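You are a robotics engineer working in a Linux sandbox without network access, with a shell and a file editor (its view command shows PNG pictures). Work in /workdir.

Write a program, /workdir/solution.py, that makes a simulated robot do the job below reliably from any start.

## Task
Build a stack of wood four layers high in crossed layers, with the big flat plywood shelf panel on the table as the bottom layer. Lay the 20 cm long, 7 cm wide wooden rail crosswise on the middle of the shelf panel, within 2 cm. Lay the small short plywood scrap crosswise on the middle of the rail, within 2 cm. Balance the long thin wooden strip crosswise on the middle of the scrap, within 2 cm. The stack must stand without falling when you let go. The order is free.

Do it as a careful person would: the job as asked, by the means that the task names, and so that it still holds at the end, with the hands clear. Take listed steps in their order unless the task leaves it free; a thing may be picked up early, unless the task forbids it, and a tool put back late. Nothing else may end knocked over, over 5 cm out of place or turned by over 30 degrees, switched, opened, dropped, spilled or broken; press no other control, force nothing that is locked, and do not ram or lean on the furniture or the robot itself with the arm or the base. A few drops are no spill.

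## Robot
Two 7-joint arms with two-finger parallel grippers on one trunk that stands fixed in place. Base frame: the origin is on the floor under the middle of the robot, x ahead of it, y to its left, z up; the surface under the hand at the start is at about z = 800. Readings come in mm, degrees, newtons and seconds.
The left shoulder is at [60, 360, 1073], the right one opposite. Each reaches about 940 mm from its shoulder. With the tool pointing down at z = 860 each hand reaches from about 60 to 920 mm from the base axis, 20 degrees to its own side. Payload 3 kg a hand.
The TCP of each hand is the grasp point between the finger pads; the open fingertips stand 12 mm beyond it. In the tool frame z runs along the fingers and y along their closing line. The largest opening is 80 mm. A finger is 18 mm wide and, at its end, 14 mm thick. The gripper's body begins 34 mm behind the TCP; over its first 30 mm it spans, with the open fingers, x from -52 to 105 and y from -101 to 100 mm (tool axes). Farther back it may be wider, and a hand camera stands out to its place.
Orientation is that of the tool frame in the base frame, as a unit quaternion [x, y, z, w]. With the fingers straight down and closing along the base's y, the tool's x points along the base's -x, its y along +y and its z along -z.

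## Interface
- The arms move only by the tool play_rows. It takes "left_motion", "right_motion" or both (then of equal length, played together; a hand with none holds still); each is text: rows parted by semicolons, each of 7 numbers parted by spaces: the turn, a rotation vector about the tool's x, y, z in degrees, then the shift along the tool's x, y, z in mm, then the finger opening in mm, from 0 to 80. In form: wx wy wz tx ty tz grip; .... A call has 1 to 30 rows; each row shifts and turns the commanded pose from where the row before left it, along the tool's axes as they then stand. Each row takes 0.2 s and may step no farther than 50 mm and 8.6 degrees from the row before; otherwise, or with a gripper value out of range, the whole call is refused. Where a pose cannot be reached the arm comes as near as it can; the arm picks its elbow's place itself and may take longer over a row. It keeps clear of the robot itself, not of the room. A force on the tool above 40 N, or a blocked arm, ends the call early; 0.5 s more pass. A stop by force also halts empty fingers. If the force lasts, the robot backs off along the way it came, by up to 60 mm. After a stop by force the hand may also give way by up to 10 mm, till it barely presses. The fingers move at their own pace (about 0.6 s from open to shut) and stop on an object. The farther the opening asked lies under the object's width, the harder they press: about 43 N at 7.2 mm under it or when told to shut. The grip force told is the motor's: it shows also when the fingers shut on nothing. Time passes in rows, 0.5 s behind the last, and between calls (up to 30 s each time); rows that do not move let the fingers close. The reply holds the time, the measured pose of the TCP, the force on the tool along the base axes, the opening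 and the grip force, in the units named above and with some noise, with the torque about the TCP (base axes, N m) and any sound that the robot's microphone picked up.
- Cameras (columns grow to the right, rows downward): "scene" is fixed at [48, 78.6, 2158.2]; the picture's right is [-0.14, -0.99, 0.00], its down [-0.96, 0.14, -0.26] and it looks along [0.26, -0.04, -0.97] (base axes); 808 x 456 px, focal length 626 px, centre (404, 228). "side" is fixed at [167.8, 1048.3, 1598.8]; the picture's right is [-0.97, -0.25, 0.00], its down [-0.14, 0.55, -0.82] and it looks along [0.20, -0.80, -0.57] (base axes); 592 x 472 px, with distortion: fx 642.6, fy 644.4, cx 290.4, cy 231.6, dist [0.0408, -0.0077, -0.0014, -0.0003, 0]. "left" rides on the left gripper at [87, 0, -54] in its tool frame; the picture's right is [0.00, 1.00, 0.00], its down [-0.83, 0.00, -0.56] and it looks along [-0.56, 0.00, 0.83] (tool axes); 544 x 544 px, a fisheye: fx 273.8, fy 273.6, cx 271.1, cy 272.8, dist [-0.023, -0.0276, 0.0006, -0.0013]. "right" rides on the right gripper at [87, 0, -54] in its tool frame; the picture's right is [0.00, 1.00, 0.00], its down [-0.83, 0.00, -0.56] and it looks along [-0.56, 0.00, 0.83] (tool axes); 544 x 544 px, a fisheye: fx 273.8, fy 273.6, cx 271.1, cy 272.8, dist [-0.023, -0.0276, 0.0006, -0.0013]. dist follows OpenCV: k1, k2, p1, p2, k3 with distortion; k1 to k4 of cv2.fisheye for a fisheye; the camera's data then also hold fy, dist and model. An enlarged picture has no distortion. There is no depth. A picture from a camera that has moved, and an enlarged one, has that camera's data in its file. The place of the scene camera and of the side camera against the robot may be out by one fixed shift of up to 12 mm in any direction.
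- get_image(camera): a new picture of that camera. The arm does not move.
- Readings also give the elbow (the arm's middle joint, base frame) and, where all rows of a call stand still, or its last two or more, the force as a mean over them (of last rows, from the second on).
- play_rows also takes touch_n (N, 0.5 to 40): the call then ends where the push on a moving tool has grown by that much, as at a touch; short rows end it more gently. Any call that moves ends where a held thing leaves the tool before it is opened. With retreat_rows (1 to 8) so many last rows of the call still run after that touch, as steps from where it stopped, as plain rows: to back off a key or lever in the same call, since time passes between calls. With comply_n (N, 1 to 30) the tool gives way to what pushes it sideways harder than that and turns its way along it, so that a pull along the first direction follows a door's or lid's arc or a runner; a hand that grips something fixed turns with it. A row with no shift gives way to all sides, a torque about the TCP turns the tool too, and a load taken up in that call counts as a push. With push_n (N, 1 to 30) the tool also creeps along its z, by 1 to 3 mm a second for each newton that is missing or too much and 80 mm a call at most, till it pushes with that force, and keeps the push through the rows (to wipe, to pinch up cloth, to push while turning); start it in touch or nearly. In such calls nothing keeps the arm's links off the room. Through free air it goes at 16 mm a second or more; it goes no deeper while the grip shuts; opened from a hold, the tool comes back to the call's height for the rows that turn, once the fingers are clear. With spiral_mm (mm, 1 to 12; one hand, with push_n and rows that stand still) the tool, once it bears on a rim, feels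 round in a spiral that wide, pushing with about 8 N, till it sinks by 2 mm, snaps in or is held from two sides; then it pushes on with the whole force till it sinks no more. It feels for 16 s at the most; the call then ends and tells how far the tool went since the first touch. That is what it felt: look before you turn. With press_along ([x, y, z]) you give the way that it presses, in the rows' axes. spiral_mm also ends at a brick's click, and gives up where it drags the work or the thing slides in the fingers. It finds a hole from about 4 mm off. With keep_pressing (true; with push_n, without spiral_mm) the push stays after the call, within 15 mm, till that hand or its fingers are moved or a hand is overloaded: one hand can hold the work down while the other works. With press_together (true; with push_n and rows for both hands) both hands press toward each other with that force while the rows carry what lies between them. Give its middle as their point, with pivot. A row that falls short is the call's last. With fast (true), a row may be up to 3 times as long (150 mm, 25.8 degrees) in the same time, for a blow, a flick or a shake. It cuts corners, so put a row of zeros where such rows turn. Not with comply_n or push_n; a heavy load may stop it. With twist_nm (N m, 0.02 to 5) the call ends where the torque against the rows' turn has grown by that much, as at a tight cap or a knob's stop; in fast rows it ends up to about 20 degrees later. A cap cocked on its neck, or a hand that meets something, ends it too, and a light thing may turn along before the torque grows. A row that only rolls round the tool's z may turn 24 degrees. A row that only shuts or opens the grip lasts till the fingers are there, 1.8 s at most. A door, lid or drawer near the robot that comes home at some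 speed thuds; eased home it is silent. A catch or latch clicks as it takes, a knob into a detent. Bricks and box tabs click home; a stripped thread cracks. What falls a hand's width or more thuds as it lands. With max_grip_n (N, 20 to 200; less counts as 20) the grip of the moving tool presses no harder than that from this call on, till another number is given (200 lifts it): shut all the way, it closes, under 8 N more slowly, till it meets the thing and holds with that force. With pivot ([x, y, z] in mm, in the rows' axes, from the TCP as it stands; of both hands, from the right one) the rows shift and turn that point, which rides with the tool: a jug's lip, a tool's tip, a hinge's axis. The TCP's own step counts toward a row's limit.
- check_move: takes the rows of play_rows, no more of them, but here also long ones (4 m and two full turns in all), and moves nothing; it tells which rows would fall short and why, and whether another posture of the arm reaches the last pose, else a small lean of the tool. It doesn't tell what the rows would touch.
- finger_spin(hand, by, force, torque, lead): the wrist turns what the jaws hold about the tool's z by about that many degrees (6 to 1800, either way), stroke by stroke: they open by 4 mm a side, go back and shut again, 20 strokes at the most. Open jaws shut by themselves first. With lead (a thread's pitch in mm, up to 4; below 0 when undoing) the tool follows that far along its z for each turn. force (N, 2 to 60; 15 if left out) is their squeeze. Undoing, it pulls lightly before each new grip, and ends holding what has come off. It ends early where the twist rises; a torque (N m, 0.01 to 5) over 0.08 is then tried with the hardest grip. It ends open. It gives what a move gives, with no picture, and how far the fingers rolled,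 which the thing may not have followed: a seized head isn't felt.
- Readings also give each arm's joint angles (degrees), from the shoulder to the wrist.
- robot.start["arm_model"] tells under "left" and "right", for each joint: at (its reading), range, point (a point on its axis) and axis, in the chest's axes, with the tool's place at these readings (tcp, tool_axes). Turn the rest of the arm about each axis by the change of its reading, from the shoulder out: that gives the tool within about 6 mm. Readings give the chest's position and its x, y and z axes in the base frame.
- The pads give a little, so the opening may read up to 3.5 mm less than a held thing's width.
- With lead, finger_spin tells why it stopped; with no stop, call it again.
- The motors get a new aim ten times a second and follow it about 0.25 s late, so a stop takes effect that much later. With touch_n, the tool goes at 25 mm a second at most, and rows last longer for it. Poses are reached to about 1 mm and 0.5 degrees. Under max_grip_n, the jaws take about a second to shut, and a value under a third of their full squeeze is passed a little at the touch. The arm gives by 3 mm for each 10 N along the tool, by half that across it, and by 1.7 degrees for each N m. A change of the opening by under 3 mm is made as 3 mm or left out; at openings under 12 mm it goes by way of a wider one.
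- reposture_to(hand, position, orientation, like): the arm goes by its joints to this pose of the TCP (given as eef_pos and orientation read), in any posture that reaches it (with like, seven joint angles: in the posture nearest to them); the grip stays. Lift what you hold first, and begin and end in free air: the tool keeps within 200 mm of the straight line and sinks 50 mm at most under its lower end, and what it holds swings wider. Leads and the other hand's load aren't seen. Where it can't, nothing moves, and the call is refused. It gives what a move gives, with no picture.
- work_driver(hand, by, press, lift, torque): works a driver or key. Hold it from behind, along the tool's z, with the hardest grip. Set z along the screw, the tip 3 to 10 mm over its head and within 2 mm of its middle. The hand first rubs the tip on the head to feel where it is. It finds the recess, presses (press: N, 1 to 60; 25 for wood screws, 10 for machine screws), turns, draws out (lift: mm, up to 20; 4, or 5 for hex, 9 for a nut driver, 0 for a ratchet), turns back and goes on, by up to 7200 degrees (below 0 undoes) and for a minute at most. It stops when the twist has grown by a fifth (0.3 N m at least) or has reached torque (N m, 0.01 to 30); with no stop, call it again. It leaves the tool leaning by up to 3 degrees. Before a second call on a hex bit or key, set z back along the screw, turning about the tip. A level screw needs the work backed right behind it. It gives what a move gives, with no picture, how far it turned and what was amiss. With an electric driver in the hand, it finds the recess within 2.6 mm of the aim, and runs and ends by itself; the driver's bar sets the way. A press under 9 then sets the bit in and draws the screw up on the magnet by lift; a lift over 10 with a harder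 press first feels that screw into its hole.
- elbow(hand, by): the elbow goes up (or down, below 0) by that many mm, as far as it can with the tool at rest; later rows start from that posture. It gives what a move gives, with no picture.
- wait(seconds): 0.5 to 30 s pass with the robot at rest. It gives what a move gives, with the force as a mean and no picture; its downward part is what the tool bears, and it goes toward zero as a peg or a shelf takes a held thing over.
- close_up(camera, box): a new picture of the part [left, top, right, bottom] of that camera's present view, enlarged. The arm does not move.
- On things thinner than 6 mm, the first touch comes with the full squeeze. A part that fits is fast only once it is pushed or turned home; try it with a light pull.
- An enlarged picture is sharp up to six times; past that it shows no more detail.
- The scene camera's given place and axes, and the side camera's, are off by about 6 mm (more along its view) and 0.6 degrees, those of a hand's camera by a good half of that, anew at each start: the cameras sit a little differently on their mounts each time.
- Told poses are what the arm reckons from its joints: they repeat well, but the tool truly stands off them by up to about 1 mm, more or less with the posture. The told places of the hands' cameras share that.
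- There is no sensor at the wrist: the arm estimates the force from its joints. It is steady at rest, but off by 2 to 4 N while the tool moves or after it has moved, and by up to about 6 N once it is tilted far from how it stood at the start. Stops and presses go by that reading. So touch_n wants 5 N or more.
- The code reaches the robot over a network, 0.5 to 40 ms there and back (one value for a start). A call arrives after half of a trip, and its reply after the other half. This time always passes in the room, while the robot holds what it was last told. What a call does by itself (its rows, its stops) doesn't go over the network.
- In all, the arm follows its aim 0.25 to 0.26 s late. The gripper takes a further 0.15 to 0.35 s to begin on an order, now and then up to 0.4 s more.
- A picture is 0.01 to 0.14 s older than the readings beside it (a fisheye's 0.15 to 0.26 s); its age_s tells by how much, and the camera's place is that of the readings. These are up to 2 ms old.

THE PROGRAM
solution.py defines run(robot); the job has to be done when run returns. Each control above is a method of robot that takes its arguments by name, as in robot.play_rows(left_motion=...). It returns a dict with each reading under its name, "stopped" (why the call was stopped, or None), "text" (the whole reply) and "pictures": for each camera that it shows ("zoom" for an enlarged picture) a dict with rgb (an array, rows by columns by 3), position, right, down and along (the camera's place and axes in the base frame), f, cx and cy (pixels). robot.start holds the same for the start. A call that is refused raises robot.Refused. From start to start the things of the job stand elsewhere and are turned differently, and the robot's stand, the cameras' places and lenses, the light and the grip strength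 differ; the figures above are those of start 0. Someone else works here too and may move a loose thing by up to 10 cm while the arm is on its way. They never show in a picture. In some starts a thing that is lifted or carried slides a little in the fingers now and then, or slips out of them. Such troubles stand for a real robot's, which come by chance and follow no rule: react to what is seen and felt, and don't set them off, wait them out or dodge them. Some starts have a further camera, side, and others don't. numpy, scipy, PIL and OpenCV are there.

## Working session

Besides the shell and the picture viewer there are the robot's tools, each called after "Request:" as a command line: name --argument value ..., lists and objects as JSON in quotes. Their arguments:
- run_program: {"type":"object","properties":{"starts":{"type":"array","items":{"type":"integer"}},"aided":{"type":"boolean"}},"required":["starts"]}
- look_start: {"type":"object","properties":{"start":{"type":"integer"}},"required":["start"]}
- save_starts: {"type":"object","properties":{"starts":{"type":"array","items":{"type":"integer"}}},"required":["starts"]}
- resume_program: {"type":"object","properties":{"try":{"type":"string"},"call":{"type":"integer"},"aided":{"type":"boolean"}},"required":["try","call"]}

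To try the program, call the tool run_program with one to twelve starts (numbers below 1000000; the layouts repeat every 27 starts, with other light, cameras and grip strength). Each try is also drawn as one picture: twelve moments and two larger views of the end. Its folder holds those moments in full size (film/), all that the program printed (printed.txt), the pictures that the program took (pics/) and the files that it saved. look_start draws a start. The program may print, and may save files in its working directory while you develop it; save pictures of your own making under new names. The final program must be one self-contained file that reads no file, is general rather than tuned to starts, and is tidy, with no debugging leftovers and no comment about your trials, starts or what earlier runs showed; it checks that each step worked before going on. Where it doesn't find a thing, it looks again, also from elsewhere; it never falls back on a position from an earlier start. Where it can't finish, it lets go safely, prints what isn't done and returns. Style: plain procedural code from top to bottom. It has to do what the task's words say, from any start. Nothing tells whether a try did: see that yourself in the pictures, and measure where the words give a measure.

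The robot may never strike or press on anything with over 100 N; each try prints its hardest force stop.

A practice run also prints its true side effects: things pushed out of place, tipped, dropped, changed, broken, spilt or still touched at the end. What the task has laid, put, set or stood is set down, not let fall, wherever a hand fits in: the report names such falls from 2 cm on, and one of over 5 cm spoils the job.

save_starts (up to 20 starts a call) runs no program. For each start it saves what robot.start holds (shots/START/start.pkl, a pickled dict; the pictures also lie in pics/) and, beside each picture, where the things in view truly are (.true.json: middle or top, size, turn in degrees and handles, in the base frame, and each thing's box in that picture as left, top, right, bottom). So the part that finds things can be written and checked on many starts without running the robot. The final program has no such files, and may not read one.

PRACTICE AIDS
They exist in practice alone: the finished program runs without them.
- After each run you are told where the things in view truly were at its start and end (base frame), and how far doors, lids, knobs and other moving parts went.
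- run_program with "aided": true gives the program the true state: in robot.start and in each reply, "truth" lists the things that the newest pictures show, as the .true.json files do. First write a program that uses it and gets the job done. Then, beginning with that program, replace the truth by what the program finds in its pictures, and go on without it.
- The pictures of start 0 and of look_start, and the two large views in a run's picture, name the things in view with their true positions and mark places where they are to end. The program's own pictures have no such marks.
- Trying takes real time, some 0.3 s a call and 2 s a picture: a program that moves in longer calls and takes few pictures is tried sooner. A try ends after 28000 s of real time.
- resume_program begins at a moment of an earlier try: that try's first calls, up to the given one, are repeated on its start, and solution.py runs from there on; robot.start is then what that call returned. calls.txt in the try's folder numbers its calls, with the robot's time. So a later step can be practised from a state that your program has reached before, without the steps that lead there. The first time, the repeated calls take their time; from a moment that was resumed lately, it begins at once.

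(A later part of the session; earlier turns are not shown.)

```bash
cd /workdir; mkdir -p dev; cat > dev/summ.py <<'E'
import pickle, json, glob, sys, os
import numpy as np
for s in sorted(int(x) for x in os.listdir('shots')):
    st=pickle.load(open(f'shots/{s}/start.pkl','rb'))
    th={}
    for f in glob.glob(f'shots/{s}/pics/*.true.json'):
        for t in json.load(open(f))['things']:
            th[t['name']]=t
    print('==',s, list(st['pictures']), st['left_eef_pos'], st['right_eef_pos'], st['left_orientation'], st['right_orientation'], st['pictures']['scene']['position'])
    for n,t in th.items():
        if 'size' in t: print('   ',n,t['centre'],t['size'],t['yaw'],t['tilt'],t['foot_top_z'])
E
python3 dev/summ.py | head -230; python3 -c "
import pickle
st=pickle.load(open('shots/0/start.pkl','rb'))
for k,v in st.items():
    if k!='pictures': print(k,v)
for k,v in st['pictures'].items(): print(k,{a:(b if a!='rgb' else (b.shape,b.dtype)) for a,b in v.items()})
"
```

```text
== 0 ['scene', 'right', 'left', 'side'] [508.0, 410.2, 1021.2] [479.4, -76.1, 1045.2] [0.0, 1.0, 0.0, 0.0] [-0.001, 1.0, 0.0, 0.0] [  48.    78.6 2158.2]
    fir rail [306.0, 131.0, 809.0] [200.0, 70.0, 19.0] -180.0 0 [800.0, 819.0]
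    plywood shelf panel [360.0, -170.0, 809.0] [485.0, 222.0, 18.0] 90.0 0 [800.0, 817.0]
    plywood scrap [662.0, 325.0, 809.0] [94.0, 40.0, 18.0] -180.0 0 [800.0, 818.0]
    fir trim strip [439.0, 281.0, 806.0] [220.0, 30.0, 12.0] -180.0 0 [800.0, 812.0]
    brad nailer [556.0, 60.0, 966.0] [237.0, 76.0, 257.0] 78.0 180 [838.0, 1095.0]
    battery pack [545.0, 9.0, 821.0] [134.0, 76.0, 42.0] 78.0 180 [800.0, 842.0]
    impact driver [738.0, -61.0, 942.0] [165.0, 76.0, 198.0] 121.0 180 [843.0, 1041.0]
    glue bottle [645.0, -55.0, 817.0] [54.0, 33.0, 120.0] -12.0 90 [799.0, 834.0]
== 1 ['scene', 'right', 'left', 'side'] [424.4, 337.0, 1059.4] [535.0, -2.6, 1097.8] [0.0, 1.0, 0.0, 0.0] [0.0, 1.0, 0.0, 0.0] [ 805.9  -63.9 2180. ]
    fir rail [376.0, 134.0, 809.0] [200.0, 70.0, 19.0] -180.0 0 [800.0, 819.0]
    plywood shelf panel [410.0, -170.0, 809.0] [485.0, 222.0, 18.0] 90.0 0 [800.0, 817.0]
    plywood scrap [698.0, 368.0, 809.0] [94.0, 40.0, 18.0] -180.0 0 [800.0, 818.0]
    fir trim strip [431.0, 366.0, 806.0] [220.0, 30.0, 12.0] 180.0 0 [800.0, 812.0]
    brad nailer [606.0, 59.0, 966.0] [237.0, 76.0, 257.0] 78.0 180 [838.0, 1095.0]
    battery pack [595.0, 9.0, 821.0] [134.0, 76.0, 42.0] 78.0 180 [800.0, 842.0]
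    impact driver [788.0, -61.0, 942.0] [165.0, 76.0, 198.0] 120.0 180 [843.0, 1041.0]
    tape measure [565.0, 165.0, 833.0] [72.0, 32.0, 67.0] 160.0 1 [800.0, 867.0]
== 2 ['scene', 'right', 'left', 'side'] [315.0, 418.5, 1102.2] [484.6, 24.4, 1068.9] [0.0, 1.0, 0.0, -0.001] [-0.001, 1.0, 0.0, 0.0] [ 572.9   11.3 1824. ]
    fir rail [413.0, 324.0, 809.0] [200.0, 70.0, 19.0] -180.0 0 [800.0, 819.0]
    plywood shelf panel [410.0, -120.0, 809.0] [485.0, 222.0, 18.0] 90.0 0 [800.0, 817.0]
    plywood scrap [639.0, 304.0, 809.0] [94.0, 40.0, 18.0] -180.0 0 [800.0, 818.0]
    fir trim strip [522.0, 417.0, 806.0] [220.0, 30.0, 12.0] -180.0 0 [800.0, 812.0]
    brad nailer [606.0, 110.0, 966.0] [237.0, 76.0, 257.0] 78.0 180 [838.0, 1095.0]
    battery pack [595.0, 59.0, 821.0] [134.0, 76.0, 42.0] 78.0 180 [800.0, 842.0]
    tape measure [565.0, 215.0, 833.0] [72.0, 32.0, 67.0] 160.0 1 [800.0, 867.0]
    impact driver [788.0, -11.0, 942.0] [165.0, 76.0, 198.0] 121.0 180 [843.0, 1041.0]
    glue bottle [695.0, -5.0, 817.0] [54.0, 33.0, 120.0] -12.0 90 [799.0, 834.0]
== 3 ['scene', 'right', 'left', 'side'] [445.2, 303.3, 1067.7] [484.8, -20.0, 1032.9] [-0.001, 1.0, 0.0, -0.002] [-0.001, 1.0, 0.0, 0.001] [ 330.2  -85.5 2227.3]
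    fir rail [363.0, 159.0, 809.0] [200.0, 70.0, 19.0] -180.0 0 [800.0, 819.0]
    plywood shelf panel [368.0, -147.0, 809.0] [485.0, 222.0, 18.0] 97.0 0 [800.0, 817.0]
    plywood scrap [727.0, 340.0, 809.0] [94.0, 40.0, 18.0] -180.0 0 [800.0, 818.0]
    fir trim strip [543.0, 243.0, 806.0] [220.0, 30.0, 12.0] -180.0 0 [800.0, 812.0]
    brad nailer [606.0, 60.0, 966.0] [237.0, 76.0, 257.0] 78.0 180 [838.0, 1095.0]
    battery pack [595.0, 9.0, 821.0] [134.0, 76.0, 42.0] 78.0 180 [800.0, 842.0]
    tape measure [565.0, 165.0, 833.0] [72.0, 32.0, 67.0] 160.0 1 [800.0, 867.0]
    glue bottle [695.0, -55.0, 817.0] [54.0, 33.0, 120.0] -12.0 90 [799.0, 834.0]
    glue bottle cap [709.0, 11.0, 817.0] [29.0, 29.0, 46.0] -12.0 90 [802.0, 831.0]
== 4 ['scene', 'right', 'left', 'side'] [504.5, 467.6, 1069.1] [483.6, -37.5, 1051.9] [0.0, 1.0, 0.0, 0.0] [0.0, 1.0, -0.001, 0.0] [ 242.3  276.9 1782.8]
    fir rail [426.0, 297.0, 809.0] [200.0, 70.0, 19.0] -180.0 0 [800.0, 819.0]
    plywood shelf panel [372.0, -119.0, 809.0] [485.0, 222.0, 18.0] 89.0 0 [800.0, 817.0]
    plywood scrap [716.0, 356.0, 809.0] [94.0, 40.0, 18.0] 180.0 0 [800.0, 818.0]
    fir trim strip [457.0, 233.0, 806.0] [220.0, 30.0, 12.0] 180.0 0 [800.0, 812.0]
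    brad nailer [606.0, 59.0, 966.0] [237.0, 76.0, 257.0] 78.0 180 [838.0, 1095.0]
    battery pack [595.0, 9.0, 821.0] [134.0, 76.0, 42.0] 78.0 180 [800.0, 842.0]
    tape measure [565.0, 165.0, 833.0] [72.0, 32.0, 67.0] 160.0 1 [800.0, 867.0]
    glue bottle [695.0, -56.0, 817.0] [54.0, 33.0, 120.0] -12.0 90 [799.0, 834.0]
    impact driver [788.0, -61.0, 942.0] [165.0, 76.0, 198.0] 120.0 180 [843.0, 1041.0]
== 5 ['scene', 'right', 'left', 'side'] [496.3, 483.4, 995.7] [483.8, 34.4, 1094.2] [0.002, 1.0, 0.0, -0.001] [0.0, 1.0, 0.0, 0.0] [ 268.7  223.1 1822. ]
    fir rail [327.0, 213.0, 809.0] [200.0, 70.0, 19.0] -180.0 0 [800.0, 819.0]
    plywood shelf panel [315.0, -116.0, 809.0] [485.0, 222.0, 18.0] 89.0 0 [800.0, 817.0]
    plywood scrap [605.0, 265.0, 809.0] [94.0, 40.0, 18.0] -180.0 0 [800.0, 818.0]
    fir trim strip [329.0, 368.0, 806.0] [220.0, 30.0, 12.0] -180.0 0 [800.0, 812.0]
    brad nailer [556.0, 60.0, 966.0] [237.0, 76.0, 257.0] 78.0 180 [838.0, 1095.0]
    battery pack [545.0, 9.0, 821.0] [134.0, 76.0, 42.0] 78.0 180 [800.0, 842.0]
    tape measure [515.0, 165.0, 833.0] [72.0, 32.0, 67.0] 160.0 1 [800.0, 867.0]
== 6 ['scene', 'right', 'left', 'side'] [520.3, 393.9, 1057.6] [478.9, -78.0, 1028.1] [0.0, 1.0, 0.0, 0.0] [-0.001, 1.0, 0.0, 0.0] [ 896.3  123.4 1774.4]
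    fir rail [597.0, 186.0, 809.0] [200.0, 70.0, 19.0] -180.0 0 [800.0, 819.0]
    plywood shelf panel [607.0, -139.0, 809.0] [485.0, 222.0, 18.0] -91.0 0 [800.0, 817.0]
    plywood scrap [899.0, 297.0, 809.0] [94.0, 40.0, 18.0] -180.0 0 [800.0, 818.0]
    fir trim strip [691.0, 327.0, 806.0] [220.0, 30.0, 12.0] -180.0 0 [800.0, 812.0]
    brad nailer [856.0, 60.0, 966.0] [237.0, 76.0, 257.0] 78.0 180 [838.0, 1095.0]
    battery pack [845.0, 9.0, 821.0] [134.0, 76.0, 42.0] 78.0 180 [800.0, 842.0]
    tape measure [815.0, 166.0, 833.0] [72.0, 32.0, 67.0] 160.0 1 [800.0, 867.0]
== 7 ['scene', 'right', 'left', 'side'] [317.4, 417.2, 1072.0] [485.2, 2.0, 1015.5] [0.0, 1.0, 0.0, 0.0] [0.0, 1.0, 0.0, 0.0] [ 270.8  -82.4 1806.7]
    fir rail [406.0, 396.0, 809.0] [200.0, 70.0, 19.0] -180.0 0 [800.0, 819.0]
    plywood shelf panel [367.0, -100.0, 809.0] [485.0, 222.0, 18.0] 94.0 0 [800.0, 817.0]
    plywood scrap [614.0, 377.0, 809.0] [94.0, 40.0, 18.0] 180.0 0 [800.0, 818.0]
    fir trim strip [535.0, 298.0, 806.0] [220.0, 30.0, 12.0] 180.0 0 [800.0, 812.0]
    brad nailer [606.0, 109.0, 966.0] [237.0, 76.0, 257.0] 78.0 180 [838.0, 1095.0]
    battery pack [595.0, 59.0, 821.0] [134.0, 76.0, 42.0] 78.0 180 [800.0, 842.0]
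    glue bottle [695.0, -6.0, 817.0] [54.0, 33.0, 120.0] -12.0 90 [799.0, 834.0]
    tape measure [565.0, 215.0, 833.0] [72.0, 32.0, 67.0] 160.0 1 [800.0, 867.0]
    glue bottle cap [709.0, 60.0, 817.0] [29.0, 29.0, 46.0] -12.0 90 [802.0, 831.0]
== 8 ['scene', 'right', 'left', 'side'] [384.2, 394.7, 1049.5] [538.5, 39.5, 1095.9] [0.0, 1.0, 0.001, -0.001] [-0.001, 1.0, -0.001, 0.0] [ 432.6   66.8 1919.8]
    fir rail [411.0, 186.0, 809.0] [200.0, 70.0, 19.0] -180.0 0 [800.0, 819.0]
    plywood shelf panel [369.0, -170.0, 809.0] [485.0, 222.0, 18.0] -88.0 0 [800.0, 817.0]
    plywood scrap [759.0, 414.0, 809.0] [94.0, 40.0, 18.0] -180.0 0 [800.0, 818.0]
    fir trim strip [410.0, 344.0, 806.0] [220.0, 30.0, 12.0] -180.0 0 [800.0, 812.0]
    brad nailer [606.0, 110.0, 966.0] [237.0, 76.0, 257.0] 78.0 180 [838.0, 1095.0]
    battery pack [595.0, 59.0, 821.0] [134.0, 76.0, 42.0] 78.0 180 [800.0, 842.0]
    impact driver [788.0, -11.0, 942.0] [165.0, 76.0, 198.0] 121.0 180 [843.0, 1041.0]
    tape measure [565.0, 215.0, 833.0] [72.0, 32.0, 67.0] 160.0 1 [800.0, 867.0]
== 9 ['scene', 'right', 'left', 'side'] [417.9, 364.2, 1004.0] [408.9, 41.0, 1073.4] [0.0, 1.0, 0.0, 0.0] [0.001, 1.0, 0.0, 0.001] [ 345.1  -52.3 1873.3]
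    fir rail [366.0, 179.0, 809.0] [200.0, 70.0, 19.0] -180.0 0 [800.0, 819.0]
    plywood shelf panel [410.0, -120.0, 809.0] [485.0, 222.0, 18.0] 90.0 0 [800.0, 817.0]
    plywood scrap [699.0, 407.0, 809.0] [94.0, 40.0, 18.0] 180.0 0 [800.0, 818.0]
    fir trim strip [365.0, 317.0, 806.0] [220.0, 30.0, 12.0] 180.0 0 [800.0, 812.0]
    brad nailer [606.0, 109.0, 966.0] [237.0, 76.0, 257.0] 78.0 180 [838.0, 1095.0]
    tape measure [565.0, 215.0, 833.0] [72.0, 32.0, 67.0] 160.0 1 [800.0, 867.0]
    battery pack [595.0, 59.0, 821.0] [134.0, 76.0, 42.0] 78.0 180 [800.0, 842.0]
    glue bottle [695.0, -6.0, 817.0] [54.0, 33.0, 120.0] -12.0 90 [799.0, 834.0]
== 10 ['scene', 'right', 'left', 'side'] [500.2, 471.3, 1096.0] [484.7, -10.0, 1074.3] [0.0, 1.0, -0.001, 0.0] [-0.001, 1.0, -0.001, 0.0] [  77.2 -110.8 1818.6]
    fir rail [362.0, 177.0, 809.0] [200.0, 70.0, 19.0] -180.0 0 [800.0, 819.0]
    plywood shelf panel [360.0, -120.0, 809.0] [485.0, 222.0, 18.0] 90.0 0 [800.0, 817.0]
    plywood scrap [407.0, 272.0, 809.0] [94.0, 40.0, 18.0] 180.0 0 [800.0, 818.0]
    fir trim strip [401.0, 343.0, 806.0] [220.0, 30.0, 12.0] 180.0 0 [800.0, 812.0]
    brad nailer [556.0, 109.0, 966.0] [237.0, 76.0, 257.0] 78.0 180 [838.0, 1095.0]
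    battery pack [545.0, 59.0, 821.0] [134.0, 76.0, 42.0] 78.0 180 [800.0, 842.0]
    impact driver [738.0, -11.0, 942.0] [165.0, 76.0, 198.0] 120.0 180 [843.0, 1041.0]
== 11 ['scene', 'right', 'left', 'side'] [341.5, 393.6, 1063.6] [672.8, -28.1, 1043.7] [0.0, 1.0, 0.0, 0.0] [0.0, 1.0, 0.0, 0.0] [ 467.6   91.8 1827.3]
    fir rail [343.0, 185.0, 809.0] [200.0, 70.0, 19.0] -180.0 0 [800.0, 819.0]
    plywood shelf panel [313.0, -192.0, 809.0] [485.0, 222.0, 18.0] 85.0 0 [800.0, 817.0]
    plywood scrap [391.0, 368.0, 809.0] [94.0, 40.0, 18.0] -180.0 0 [800.0, 818.0]
    fir trim strip [478.0, 267.0, 806.0] [220.0, 30.0, 12.0] 180.0 0 [800.0, 812.0]
    impact driver [738.0, -61.0, 942.0] [165.0, 76.0, 198.0] 120.0 180 [843.0, 1041.0]
    brad nailer [556.0, 59.0, 966.0] [237.0, 76.0, 257.0] 78.0 180 [838.0, 1095.0]
    glue bottle cap [659.0, 10.0, 817.0] [29.0, 29.0, 46.0] -12.0 90 [802.0, 831.0]
    glue bottle [645.0, -56.0, 817.0] [54.0, 33.0, 120.0] -12.0 90 [799.0, 834.0]
== 12 ['scene', 'right', 'left', 'side'] [374.0, 389.8, 1097.1] [483.0, 43.5, 999.6] [-0.001, 1.0, -0.001, 0.0] [0.0, 1.0, 0.0, 0.0] [ 725.3   46.9 1768.6]
    fir rail [377.0, 354.0, 809.0] [200.0, 70.0, 19.0] -180.0 0 [800.0, 819.0]
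    plywood shelf panel [410.0, -170.0, 809.0] [485.0, 222.0, 18.0] 90.0 0 [800.0, 817.0]
    plywood scrap [564.0, 330.0, 809.0] [94.0, 40.0, 18.0] 180.0 0 [800.0, 818.0]
    fir trim strip [395.0, 291.0, 806.0] [220.0, 30.0, 12.0] 180.0 0 [800.0, 812.0]
    brad nailer [606.0, 59.0, 966.0] [237.0, 76.0, 257.0] 78.0 180 [838.0, 1095.0]
    battery pack [595.0, 9.0, 821.0] [134.0, 76.0, 42.0] 78.0 180 [800.0, 842.0]
    tape measure [565.0, 165.0, 833.0] [72.0, 32.0, 67.0] 160.0 1 [800.0, 867.0]
    glue bottle cap [709.0, 10.0, 817.0] [29.0, 29.0, 46.0] -12.0 90 [802.0, 831.0]
    glue bottle [695.0, -56.0, 817.0] [54.0, 33.0, 120.0] -12.0 90 [799.0, 834.0]
== 13 ['scene', 'right', 'left', 'side'] [391.7, 390.3, 1083.9] [409.5, 27.9, 1044.1] [0.0, 1.0, 0.0, 0.0] [0.0, 1.0, 0.0, 0.0] [ 189.6  -13.2 1836.2]
    fir rail [291.0, 195.0, 809.0] [200.0, 70.0, 19.0] 180.0 0 [800.0, 819.0]
    plywood shelf panel [360.0, -120.0, 809.0] [485.0, 222.0, 18.0] 90.0 0 [800.0, 817.0]
    plywood scrap [536.0, 287.0, 809.0] [94.0, 40.0, 18.0] 180.0 0 [800.0, 818.0]
    fir trim strip [489.0, 365.0, 806.0] [220.0, 30.0, 12.0] 180.0 0 [800.0, 812.0]
    brad nailer [556.0, 109.0, 966.0] [237.0, 76.0, 257.0] 78.0 180 [838.0, 1095.0]
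    battery pack [545.0, 59.0, 821.0] [134.0, 76.0, 42.0] 78.0 180 [800.0, 842.0]
    tape measure [515.0, 215.0, 833.0] [72.0, 32.0, 67.0] 160.0 1 [800.0, 867.0]
    glue bottle [645.0, -6.0, 817.0] [54.0, 33.0, 120.0] -12.0 90 [799.0, 834.0]
== 14 ['scene', 'right', 'left', 'side'] [393.9, 336.6, 1041.8] [482.8, -49.5, 1011.0] [0.0, 1.0, 0.0, 0.0] [0.0, 1.0, 0.0, 0.001] [ 749.4 -107.8 1791.7]
    fir rail [357.0, 149.0, 809.0] [200.0, 70.0, 19.0] 180.0 0 [800.0, 819.0]
    plywood shelf panel [410.0, -170.0, 809.0] [485.0, 222.0, 18.0] 90.0 0 [800.0, 817.0]
    plywood scrap [638.0, 349.0, 809.0] [94.0, 40.0, 18.0] 180.0 0 [800.0, 818.0]
    fir trim strip [417.0, 234.0, 806.0] [220.0, 30.0, 12.0] 180.0 0 [800.0, 812.0]
    brad nailer [606.0, 59.0, 966.0] [237.0, 76.0, 257.0] 78.0 180 [838.0, 1095.0]
    battery pack [595.0, 9.0, 821.0] [134.0, 76.0, 42.0] 78.0 180 [800.0, 842.0]
    glue bottle [695.0, -56.0, 817.0] [54.0, 33.0, 120.0] -12.0 90 [799.0, 834.0]
    tape measure [565.0, 165.0, 833.0] [72.0, 32.0, 67.0] 160.0 1 [800.0, 867.0]
    glue bottle cap [709.0, 10.0, 817.0] [29.0, 29.0, 46.0] -12.0 90 [802.0, 831.0]
== 15 ['scene', 'right', 'left', 'side'] [553.7, 417.9, 1091.5] [625.9, -122.3, 1062.4] [-0.002, 1.0, 0.0, 0.001] [0.0, 1.0, 0.0, 0.0] [ 773.6 -185.1 2178.3]
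    fir rail [618.0, 167.0, 809.0] [200.0, 70.0, 19.0] -180.0 0 [800.0, 819.0]
    plywood shelf panel [660.0, -170.0, 809.0] [485.0, 222.0, 18.0] 90.0 0 [800.0, 817.0]
    plywood scrap [865.0, 356.0, 809.0] [94.0, 40.0, 18.0] -180.0 0 [800.0, 818.0]
    fir trim strip [658.0, 304.0, 806.0] [220.0, 30.0, 12.0] -180.0 0 [800.0, 812.0]
    brad nailer [856.0, 60.0, 966.0] [237.0, 76.0, 257.0] 78.0 180 [838.0, 1095.0]
    battery pack [845.0, 9.0, 821.0] [134.0, 76.0, 42.0] 78.0 180 [800.0, 842.0]
    glue bottle [945.0, -55.0, 817.0] [54.0, 33.0, 120.0] -12.0 90 [799.0, 834.0]
    tape measure [815.0, 166.0, 833.0] [72.0, 32.0, 67.0] 160.0 1 [800.0, 867.0]
    impact driver [1038.0, -61.0, 942.0] [165.0, 76.0, 198.0] 121.0 180 [843.0, 1041.0]
== 16 ['scene', 'right', 'left', 'side'] [484.7, 409.7, 1014.0] [409.0, -38.2, 1078.0] [-0.002, 1.0, 0.0, 0.0] [0.0, 1.0, 0.001, 0.001] [ 488.4 -159.2 1820.8]
    fir rail [440.0, 334.0, 809.0] [200.0, 70.0, 19.0] -180.0 0 [800.0, 819.0]
    plywood shelf panel [410.0, -170.0, 809.0] [485.0, 222.0, 18.0] 90.0 0 [800.0, 817.0]
    plywood scrap [638.0, 337.0, 809.0] [94.0, 40.0, 18.0] 180.0 0 [800.0, 818.0]
    fir trim strip [489.0, 226.0, 806.0] [220.0, 30.0, 12.0] 180.0 0 [800.0, 812.0]
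    brad nailer [606.0, 59.0, 966.0] [237.0, 76.0, 257.0] 78.0 180 [838.0, 1095.0]
    tape measure [565.0, 165.0, 833.0] [72.0, 32.0, 67.0] 160.0 1 [800.0, 867.0]
    battery pack [595.0, 9.0, 821.0] [134.0, 76.0, 42.0] 78.0 180 [800.0, 842.0]
    glue bottle [695.0, -56.0, 817.0] [54.0, 33.0, 120.0] -12.0 90 [799.0, 834.0]
    screw carton [788.0, 199.0, 903.0] [137.0, 86.0, 206.0] 77.0 0 [800.0, 1006.0]
== 17 ['scene', 'right', 'left', 'side'] [436.1, 458.4, 1067.2] [408.9, -40.4, 999.6] [-0.001, 1.0, 0.0, 0.001] [0.003, 1.0, 0.001, -0.002] [ 155.5 -110.  1836.9]
    fir rail [311.0, 138.0, 809.0] [200.0, 70.0, 19.0] -180.0 0 [800.0, 819.0]
    plywood shelf panel [360.0, -170.0, 809.0] [485.0, 222.0, 18.0] 90.0 0 [800.0, 817.0]
    plywood scrap [571.0, 265.0, 809.0] [94.0, 40.0, 18.0] 180.0 0 [800.0, 818.0]
    fir trim strip [416.0, 356.0, 806.0] [220.0, 30.0, 12.0] 180.0 0 [800.0, 812.0]
    brad nailer [556.0, 59.0, 966.0] [237.0, 76.0, 257.0] 78.0 180 [838.0, 1095.0]
    battery pack [545.0, 9.0, 821.0] [134.0, 76.0, 42.0] 78.0 180 [800.0, 842.0]
    tape measure [515.0, 165.0, 833.0] [72.0, 32.0, 67.0] 160.0 1 [800.0, 867.0]
    glue bottle [645.0, -56.0, 817.0] [54.0, 33.0, 120.0] -12.0 90 [799.0, 834.0]
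    glue bottle cap [659.0, 10.0, 817.0] [29.0, 29.0, 46.0] -12.0 90 [802.0, 831.0]
== 18 ['scene', 'right', 'left', 'side'] [380.1, 367.2, 1050.1] [484.9, -15.6, 1079.7] [0.0, 1.0, 0.0, 0.0] [-0.001, 1.0, 0.0, 0.001] [  50.6  -16.1 1802.1]
    fir rail [357.0, 123.0, 809.0] [200.0, 70.0, 19.0] -180.0 0 [800.0, 819.0]
    plywood shelf panel [360.0, -170.0, 809.0] [485.0, 222.0, 18.0] 90.0 0 [800.0, 817.0]
    plywood scrap [441.0, 369.0, 809.0] [94.0, 40.0, 18.0] 180.0 0 [800.0, 818.0]
    fir trim strip [408.0, 243.0, 806.0] [220.0, 30.0, 12.0] 180.0 0 [800.0, 812.0]
    brad nailer [556.0, 59.0, 966.0] [237.0, 76.0, 257.0] 78.0 180 [838.0, 1095.0]
    battery pack [545.0, 9.0, 821.0] [134.0, 76.0, 42.0] 78.0 180 [800.0, 842.0]
    impact driver [738.0, -61.0, 942.0] [165.0, 76.0, 198.0] 120.0 180 [843.0, 1041.0]
    tape measure [515.0, 165.0, 833.0] [72.0, 32.0, 67.0] 160.0 1 [800.0, 867.0]
== 19 ['scene', 'right', 'left', 'side'] [478.5, 457.4, 1056.6] [484.1, -33.3, 1037.0] [0.0, 1.0, 0.0, 0.0] [0.0, 1.0, 0.0, 0.0] [ 218.2   44.6 1878.3]
    fir rail [410.0, 140.0, 809.0] [200.0, 70.0, 19.0] -180.0 0 [800.0, 819.0]
    plywood shelf panel [410.0, -170.0, 809.0] [485.0, 222.0, 18.0] 90.0 0 [800.0, 817.0]
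    plywood scrap [502.0, 275.0, 809.0] [94.0, 40.0, 18.0] 180.0 0 [800.0, 818.0]
    fir trim strip [365.0, 223.0, 806.0] [220.0, 30.0, 12.0] 180.0 0 [800.0, 812.0]
    brad nailer [606.0, 59.0, 966.0] [237.0, 76.0, 257.0] 78.0 180 [838.0, 1095.0]
    battery pack [595.0, 9.0, 821.0] [134.0, 76.0, 42.0] 78.0 180 [800.0, 842.0]
    tape measure [565.0, 165.0, 833.0] [72.0, 32.0, 67.0] 160.0 1 [800.0, 867.0]
    glue bottle [695.0, -56.0, 817.0] [54.0, 33.0, 120.0] -12.0 90 [799.0, 834.0]
    glue bottle cap [709.0, 10.0, 817.0] [29.0, 29.0, 46.0] -12.0 90 [802.0, 831.0]
    impact driver [788.0, -61.0, 942.0] [165.0, 76.0, 198.0] 120.0 180 [843.0, 1041.0]
== 20 ['scene', 'right', 'left', 'side'] [487.1, 367.9, 1037.0] [484.0, -31.7, 1080.1] [0.001, 1.0, 0.0, 0.001] [0.0, 1.0, 0.0, 0.0] [ 553.  -136.6 1816.7]
    fir rail [351.0, 334.0, 809.0] [200.0, 70.0, 19.0] 180.0 0 [800.0, 819.0]
    plywood shelf panel [410.0, -170.0, 809.0] [485.0, 222.0, 18.0] 90.0 0 [800.0, 817.0]
    plywood scrap [426.0, 184.0, 809.0] [94.0, 40.0, 18.0] 180.0 0 [800.0, 818.0]
    fir trim strip [409.0, 247.0, 806.0] [220.0, 30.0, 12.0] 180.0 0 [800.0, 812.0]
    brad nailer [606.0, 59.0, 966.0] [237.0, 76.0, 257.0] 78.0 180 [838.0, 1095.0]
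    battery pack [595.0, 9.0, 821.0] [134.0, 76.0, 42.0] 78.0 180 [800.0, 842.0]
    tape measure [565.0, 165.0, 833.0] [72.0, 32.0, 67.0] 160.0 1 [800.0, 867.0]
    impact driver [788.0, -61.0, 942.0] [165.0, 76.0, 198.0] 120.0 180 [843.0, 1041.0]
== 21 ['scene', 'right', 'left', 'side'] [424.0, 347.4, 1010.8] [485.1, 13.0, 1064.1] [-0.002, 1.0, -0.002, 0.001] [0.0, 1.0, 0.0, 0.0] [  44.6  -70.3 1786.7]
    fir rail [320.0, 160.0, 809.0] [200.0, 70.0, 19.0] -180.0 0 [800.0, 819.0]
    plywood shelf panel [360.0, -170.0, 809.0] [485.0, 222.0, 18.0] 90.0 0 [800.0, 817.0]
    plywood scrap [670.0, 311.0, 809.0] [94.0, 40.0, 18.0] -180.0 0 [800.0, 818.0]
    fir trim strip [454.0, 349.0, 806.0] [220.0, 30.0, 12.0] -180.0 0 [800.0, 812.0]
    brad nailer [556.0, 60.0, 966.0] [237.0, 76.0, 257.0] 78.0 180 [838.0, 1095.0]
    battery pack [545.0, 9.0, 821.0] [134.0, 76.0, 42.0] 78.0 180 [800.0, 842.0]
    tape measure [515.0, 165.0, 833.0] [72.0, 32.0, 67.0] 160.0 1 [800.0, 867.0]
    impact driver [738.0, -61.0, 942.0] [165.0, 76.0, 198.0] 121.0 180 [843.0, 1041.0]
== 22 ['scene', 'right', 'left', 'side'] [418.9, 359.7, 1025.0] [485.6, -3.4, 1059.0] [0.0, 1.0, 0.0, 0.0] [0.0, 1.0, 0.0, 0.0] [ 123.6   26.1 1812.6]
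    fir rail [328.0, 157.0, 809.0] [200.0, 70.0, 19.0] -180.0 0 [800.0, 819.0]
    plywood shelf panel [360.0, -170.0, 809.0] [485.0, 222.0, 18.0] 90.0 0 [800.0, 817.0]
    plywood scrap [321.0, 347.0, 809.0] [94.0, 40.0, 18.0] 180.0 0 [800.0, 818.0]
    fir trim strip [432.0, 284.0, 806.0] [220.0, 30.0, 12.0] 180.0 0 [800.0, 812.0]
    brad nailer [556.0, 59.0, 966.0] [237.0, 76.0, 257.0] 78.0 180 [838.0, 1095.0]
    battery pack [545.0, 9.0, 821.0] [134.0, 76.0, 42.0] 78.0 180 [800.0, 842.0]
    impact driver [738.0, -61.0, 942.0] [165.0, 76.0, 198.0] 120.0 180 [843.0, 1041.0]
    tape measure [515.0, 165.0, 833.0] [72.0, 32.0, 67.0] 160.0 1 [800.0, 867.0]
== 23 ['scene', 'right', 'left', 'side'] [487.7, 468.8, 1100.3] [485.3, -8.6, 1058.6] [-0.001, 1.0, 0.0, 0.0] [0.0, 1.0, 0.0, 0.0] [ 261.5  -20.1 1874.5]
    fir rail [344.0, 212.0, 809.0] [200.0, 70.0, 19.0] -180.0 0 [800.0, 819.0]
    plywood shelf panel [410.0, -170.0, 809.0] [485.0, 222.0, 18.0] 90.0 0 [800.0, 817.0]
    plywood scrap [574.0, 255.0, 809.0] [94.0, 40.0, 18.0] -180.0 0 [800.0, 818.0]
    fir trim strip [365.0, 301.0, 806.0] [220.0, 30.0, 12.0] -180.0 0 [800.0, 812.0]
    brad nailer [606.0, 60.0, 966.0] [237.0, 76.0, 257.0] 78.0 180 [838.0, 1095.0]
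    battery pack [595.0, 9.0, 821.0] [134.0, 76.0, 42.0] 78.0 180 [800.0, 842.0]
    tape measure [565.0, 165.0, 833.0] [72.0, 32.0, 67.0] 160.0 1 [800.0, 867.0]
    glue bottle [695.0, -55.0, 817.0] [54.0, 33.0, 120.0] -12.0 90 [799.0, 834.0]
== 24 ['scene', 'right', 'left', 'side'] [378.4, 430.0, 1054.0] [609.1, 20.3, 1104.3] [0.0, 1.0, 0.0, 0.0] [0.0, 1.0, 0.001, 0.001] [ 328.2  157.  1840.5]
    fir rail [329.0, 167.0, 809.0] [200.0, 70.0, 19.0] -180.0 0 [800.0, 819.0]
    plywood shelf panel [360.0, -170.0, 809.0] [485.0, 222.0, 18.0] 90.0 0 [800.0, 817.0]
    plywood scrap [455.0, 235.0, 809.0] [94.0, 40.0, 18.0] 180.0 0 [800.0, 818.0]
    fir trim strip [462.0, 365.0, 806.0] [220.0, 30.0, 12.0] 180.0 0 [800.0, 812.0]
    brad nailer [556.0, 59.0, 966.0] [237.0, 76.0, 257.0] 78.0 180 [838.0, 1095.0]
stopped None
text time: 0.0
left_eef_pos: [508.0, 410.2, 1021.2]
left_orientation: [0.0, 1.0, 0.0, 0.0]
left_wrist_force: [0.0, 0.0, 0.0]
left_moment: [0.0, 0.0, 0.0]
left_finger_gap: 80.1
left_gripper_force: 0.1
left_joint angles: [-9.0, -13.0, 2.6, 140.9, 0.7, 52.0, -7.0]
left_elbow: [70.2, 358.0, 1399.1]
right_eef_pos: [479.4, -76.1, 1045.2]
right_orientation: [-0.001, 1.0, 0.0, 0.0]
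right_wrist_force: [0.0, 0.0, 0.0]
right_moment: [0.0, 0.0, 0.0]
right_finger_gap: 80.1
right_gripper_force: 0.1
right_joint angles: [28.9, -5.4, 5.2, 128.9, 0.5, 56.5, 33.6]
right_elbow: [102.0, -328.0, 1395.1]
chest position: [-0.1, -0.1, 1073.0]
chest axes: [[1.0, 0.0004, 0.0], [-0.0004, 1.0, 0.0], [0.0, 0.0, 1.0]]
time 0.0
left_eef_pos [508.0, 410.2, 1021.2]
left_orientation [0.0, 1.0, 0.0, 0.0]
left_wrist_force [0.0, 0.0, 0.0]
left_moment [0.0, 0.0, 0.0]
left_finger_gap 80.1
left_gripper_force 0.1
left_joint angles [-9.0, -13.0, 2.6, 140.9, 0.7, 52.0, -7.0]
left_elbow [70.2, 358.0, 1399.1]
right_eef_pos [479.4, -76.1, 1045.2]
right_orientation [-0.001, 1.0, 0.0, 0.0]
right_wrist_force [0.0, 0.0, 0.0]
right_moment [0.0, 0.0, 0.0]
right_finger_gap 80.1
right_gripper_force 0.1
right_joint angles [28.9, -5.4, 5.2, 128.9, 0.5, 56.5, 33.6]
right_elbow [102.0, -328.0, 1395.1]
chest position [-0.1, -0.1, 1073.0]
chest axes [[1.0, 0.0004, 0.0], [-0.0004, 1.0, 0.0], [0.0, 0.0, 1.0]]
arm_model {'left': {'at': [-9.02, -12.97, 2.63, 140.94, 0.74, 52.02, -6.98], 'range': [[-164.0, 164.0], [-99.0, 99.0], [-164.0, 164.0], [6.0, 174.0], [-164.0, 164.0], [-33.0, 179.0], [-209.0, 119.0]], 'point': [[60.0, 360.0, 0.0], [60.0, 360.0, 0.0], [-10.1, 348.9, 307.9], [69.8, 357.7, 326.4], [420.8, 399.3, 155.2], [420.8, 399.3, 155.2], [508.2, 409.9, 48.2]], 'axis': [[0.0, 0.0, -1.0], [-0.1568, 0.9876, 0.0], [0.2217, 0.0352, -0.9745], [-0.1125, 0.9936, 0.0103], [-0.7825, -0.095, 0.6154], [-0.1204, 0.9927, 0.0001], [0.0, -0.0001, 1.0]], 'slides': [False, False, False, False, False, False, False], 'tcp': [508.2, 409.9, -51.8], 'tool_axes': [[-1.0, 0.0012, 0.0], [0.0012, 1.0, 0.0001], [0.0, 0.0001, -1.0]]}, 'right': {'at': [28.85, -5.41, 5.15, 128.87, 0.54, 56.52, 33.61], 'range': [[-164.0, 164.0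], [-99.0, 99.0], [-164.0, 164.0], [6.0, 174.0], [-164.0, 164.0], [-33.0, 179.0], [-209.0, 119.0]], 'point': [[60.0, -360.0, 0.0], [60.0, -360.0, 0.0], [33.9, -374.4, 314.6], [102.0, -328.4, 322.3], [406.0, -125.0, 179.4], [406.0, -125.0, 179.4], [479.3, -76.2, 72.4]], 'axis': [[0.0, 0.0, 1.0], [-0.4826, 0.8759, 0.0], [-0.0826, -0.0455, 0.9955], [-0.5589, 0.8292, -0.0085], [0.6943, 0.4623, -0.5516], [-0.5546, 0.8321, -0.0006], [0.0005, -0.0004, -1.0]], 'slides': [False, False, False, False, False, False, False], 'tcp': [479.3, -76.2, -27.6], 'tool_axes': [[-1.0, -0.0013, -0.0005], [-0.0013, 1.0, -0.0004], [0.0005, -0.0004, -1.0]]}}
scene {'position': array([  48. ,   78.6, 2158.2]), 'right': array([-0.1407, -0.9901,  0.    ]), 'down': array([-0.9565,  0.1359, -0.2582]), 'along': array([ 0.2557, -0.0363, -0.9661]), 'f': 626.4, 'cx': 404.0, 'cy': 228.0, 'age_s': 0.078, 'rgb': ((456, 808, 3), dtype('uint8'))}
right {'position': array([ 392.9,  -76.1, 1099.3]), 'right': array([-2.0e-04,  1.0e+00, -2.1e-03]), 'down': array([0.8272, 0.0014, 0.562 ]), 'along': array([ 0.562 , -0.0016, -0.8272]), 'f': 273.8, 'cx': 271.1, 'cy': 272.8, 'fy': 273.6, 'dist': array([-0.023 , -0.0276,  0.0006, -0.0013]), 'model': 'fisheye', 'age_s': 0.172, 'rgb': ((544, 544, 3), dtype('uint8'))}
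left {'position': array([ 421.7,  410.1, 1074.8]), 'right': array([ 0.002 ,  1.    , -0.0014]), 'down': array([ 0.8273, -0.0009,  0.5618]), 'along': array([ 0.5618, -0.0023, -0.8273]), 'f': 273.8, 'cx': 271.1, 'cy': 272.8, 'fy': 273.6, 'dist': array([-0.023 , -0.0276,  0.0006, -0.0013]), 'model': 'fisheye', 'age_s': 0.23, 'rgb': ((544, 544, 3), dtype('uint8'))}
side {'position': array([ 167.8, 1048.3, 1598.8]), 'right': array([-0.9695, -0.2452,  0.    ]), 'down': array([-0.1387,  0.5485, -0.8246]), 'along': array([ 0.2022, -0.7994, -0.5658]), 'f': 642.6, 'cx': 290.4, 'cy': 231.6, 'fy': 644.4, 'dist': array([ 0.0408, -0.0077, -0.0014, -0.0003,  0.    ]), 'model': 'radial', 'age_s': 0.09, 'rgb': ((472, 592, 3), dtype('uint8'))}Traceback (most recent call last):
  File "/workdir/dev/summ.py", line 11, in <module>
    if 'size' in t: print('   ',n,t['centre'],t['size'],t['yaw'],t['tilt'],t['foot_top_z'])
                    ~~~~~^^^^^^^^^^^^^^^^^^^^^^^^^^^^^^^^^^^^^^^^^^^^^^^^^^^^^^^^^^^^^^^^^^
BrokenPipeError: [Errno 32] Broken pipe
```

```bash
cd /workdir; cat > dev/summ2.py <<'E'
import pickle, json, glob, sys, os
import numpy as np
for s in sorted(int(x) for x in os.listdir('shots')):
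    if s<24: continue
    st=pickle.load(open(f'shots/{s}/start.pkl','rb'))
    th={}
    for f in glob.glob(f'shots/{s}/pics/*.true.json'):
        for t in json.load(open(f))['things']:
            th[t['name']]=t
    o=[]
    for n in ['plywood shelf panel','fir rail','plywood scrap','fir trim strip','brad nailer']:
        t=th.get(n)
        o.append('%s %d,%d,%d'%(n.split()[-1],t['centre'][0],t['centre'][1],t['yaw']) if t else '-')
    print(s,len(st['pictures']),' | '.join(o), [th[n]['size'] for n in ['plywood shelf panel','fir rail','plywood scrap','fir trim strip']]==[[485,222,18],[200,70,19],[94,40,18],[220,30,12]])
E
python3 dev/summ2.py
cat > dev/mont.py <<'E'
import sys, cv2, numpy as np
def mont(files, cols, scale, out, labels=None):
    ims=[]
    for i,f in enumerate(files):
        im=cv2.imread(f) if isinstance(f,str) else f
        im=cv2.resize(im,None,fx=scale,fy=scale,interpolation=cv2.INTER_AREA)
        if labels: cv2.putText(im,str(labels[i]),(4,16),0,0.55,(0,255,255),2)
        ims.append(im)
    h=max(i.shape[0] for i in ims); w=max(i.shape[1] for i in ims)
    rows=(len(ims)+cols-1)//cols
    M=np.zeros((rows*h,cols*w,3),np.uint8)
    for k,im in enumerate(ims):
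        M[k//cols*h:k//cols*h+im.shape[0],k%cols*w:k%cols*w+im.shape[1]]=im
    cv2.imwrite(out,M)
E
python3 -c "
import sys; sys.path.insert(0,'dev')
from mont import mont
S=list(range(1,13)); mont([f'shots/{s}/pics/000_scene.png' for s in S],3,0.75,'dev/m1.png',S)
"
```

```text
24 4 panel 360,-170,90 | rail 329,167,-180 | scrap 455,235,180 | strip 462,365,180 | nailer 556,59,78 True
25 4 panel 360,-170,90 | rail 485,298,-180 | scrap 718,362,180 | strip 349,361,180 | nailer 556,59,78 True
26 4 panel 333,-171,94 | rail 332,202,-180 | scrap 425,366,-180 | strip 437,290,180 | nailer 556,59,78 True
27 4 panel 360,-170,90 | rail 306,131,180 | scrap 662,325,180 | strip 439,281,180 | nailer 556,59,78 True
28 4 panel 410,-170,90 | rail 376,134,-180 | scrap 698,368,-180 | strip 431,366,-180 | nailer 606,60,78 True
29 4 panel 410,-120,90 | rail 413,324,-180 | scrap 639,304,-180 | strip 522,417,-180 | nailer 606,110,78 True
30 4 panel 368,-147,97 | rail 363,159,-180 | scrap 727,340,-180 | strip 543,243,-180 | nailer 606,60,78 True
31 4 panel 372,-119,89 | rail 426,297,-180 | scrap 716,356,-180 | strip 457,233,-180 | nailer 606,60,78 True
32 4 panel 315,-116,89 | rail 327,213,-180 | scrap 605,265,180 | strip 329,368,180 | nailer 556,59,78 True
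33 4 panel 607,-139,-91 | rail 597,186,-180 | scrap 899,297,-180 | strip 691,327,-180 | nailer 856,60,78 True
34 4 panel 367,-100,94 | rail 406,396,-180 | scrap 614,377,180 | strip 535,298,180 | nailer 606,109,78 True
35 4 panel 369,-170,-88 | rail 411,186,-180 | scrap 759,414,-180 | strip 410,344,-180 | nailer 606,110,78 True
36 4 panel 410,-120,90 | rail 366,179,-180 | scrap 699,407,180 | strip 365,317,180 | nailer 606,109,78 True
37 4 panel 360,-120,90 | rail 362,177,-180 | scrap 407,272,180 | strip 401,343,180 | nailer 556,109,78 True
38 4 panel 313,-192,85 | rail 343,185,-180 | scrap 391,368,-180 | strip 478,267,180 | nailer 556,59,78 True
39 4 panel 410,-170,90 | rail 377,354,-180 | scrap 564,330,180 | strip 395,291,180 | nailer 606,59,78 True
```

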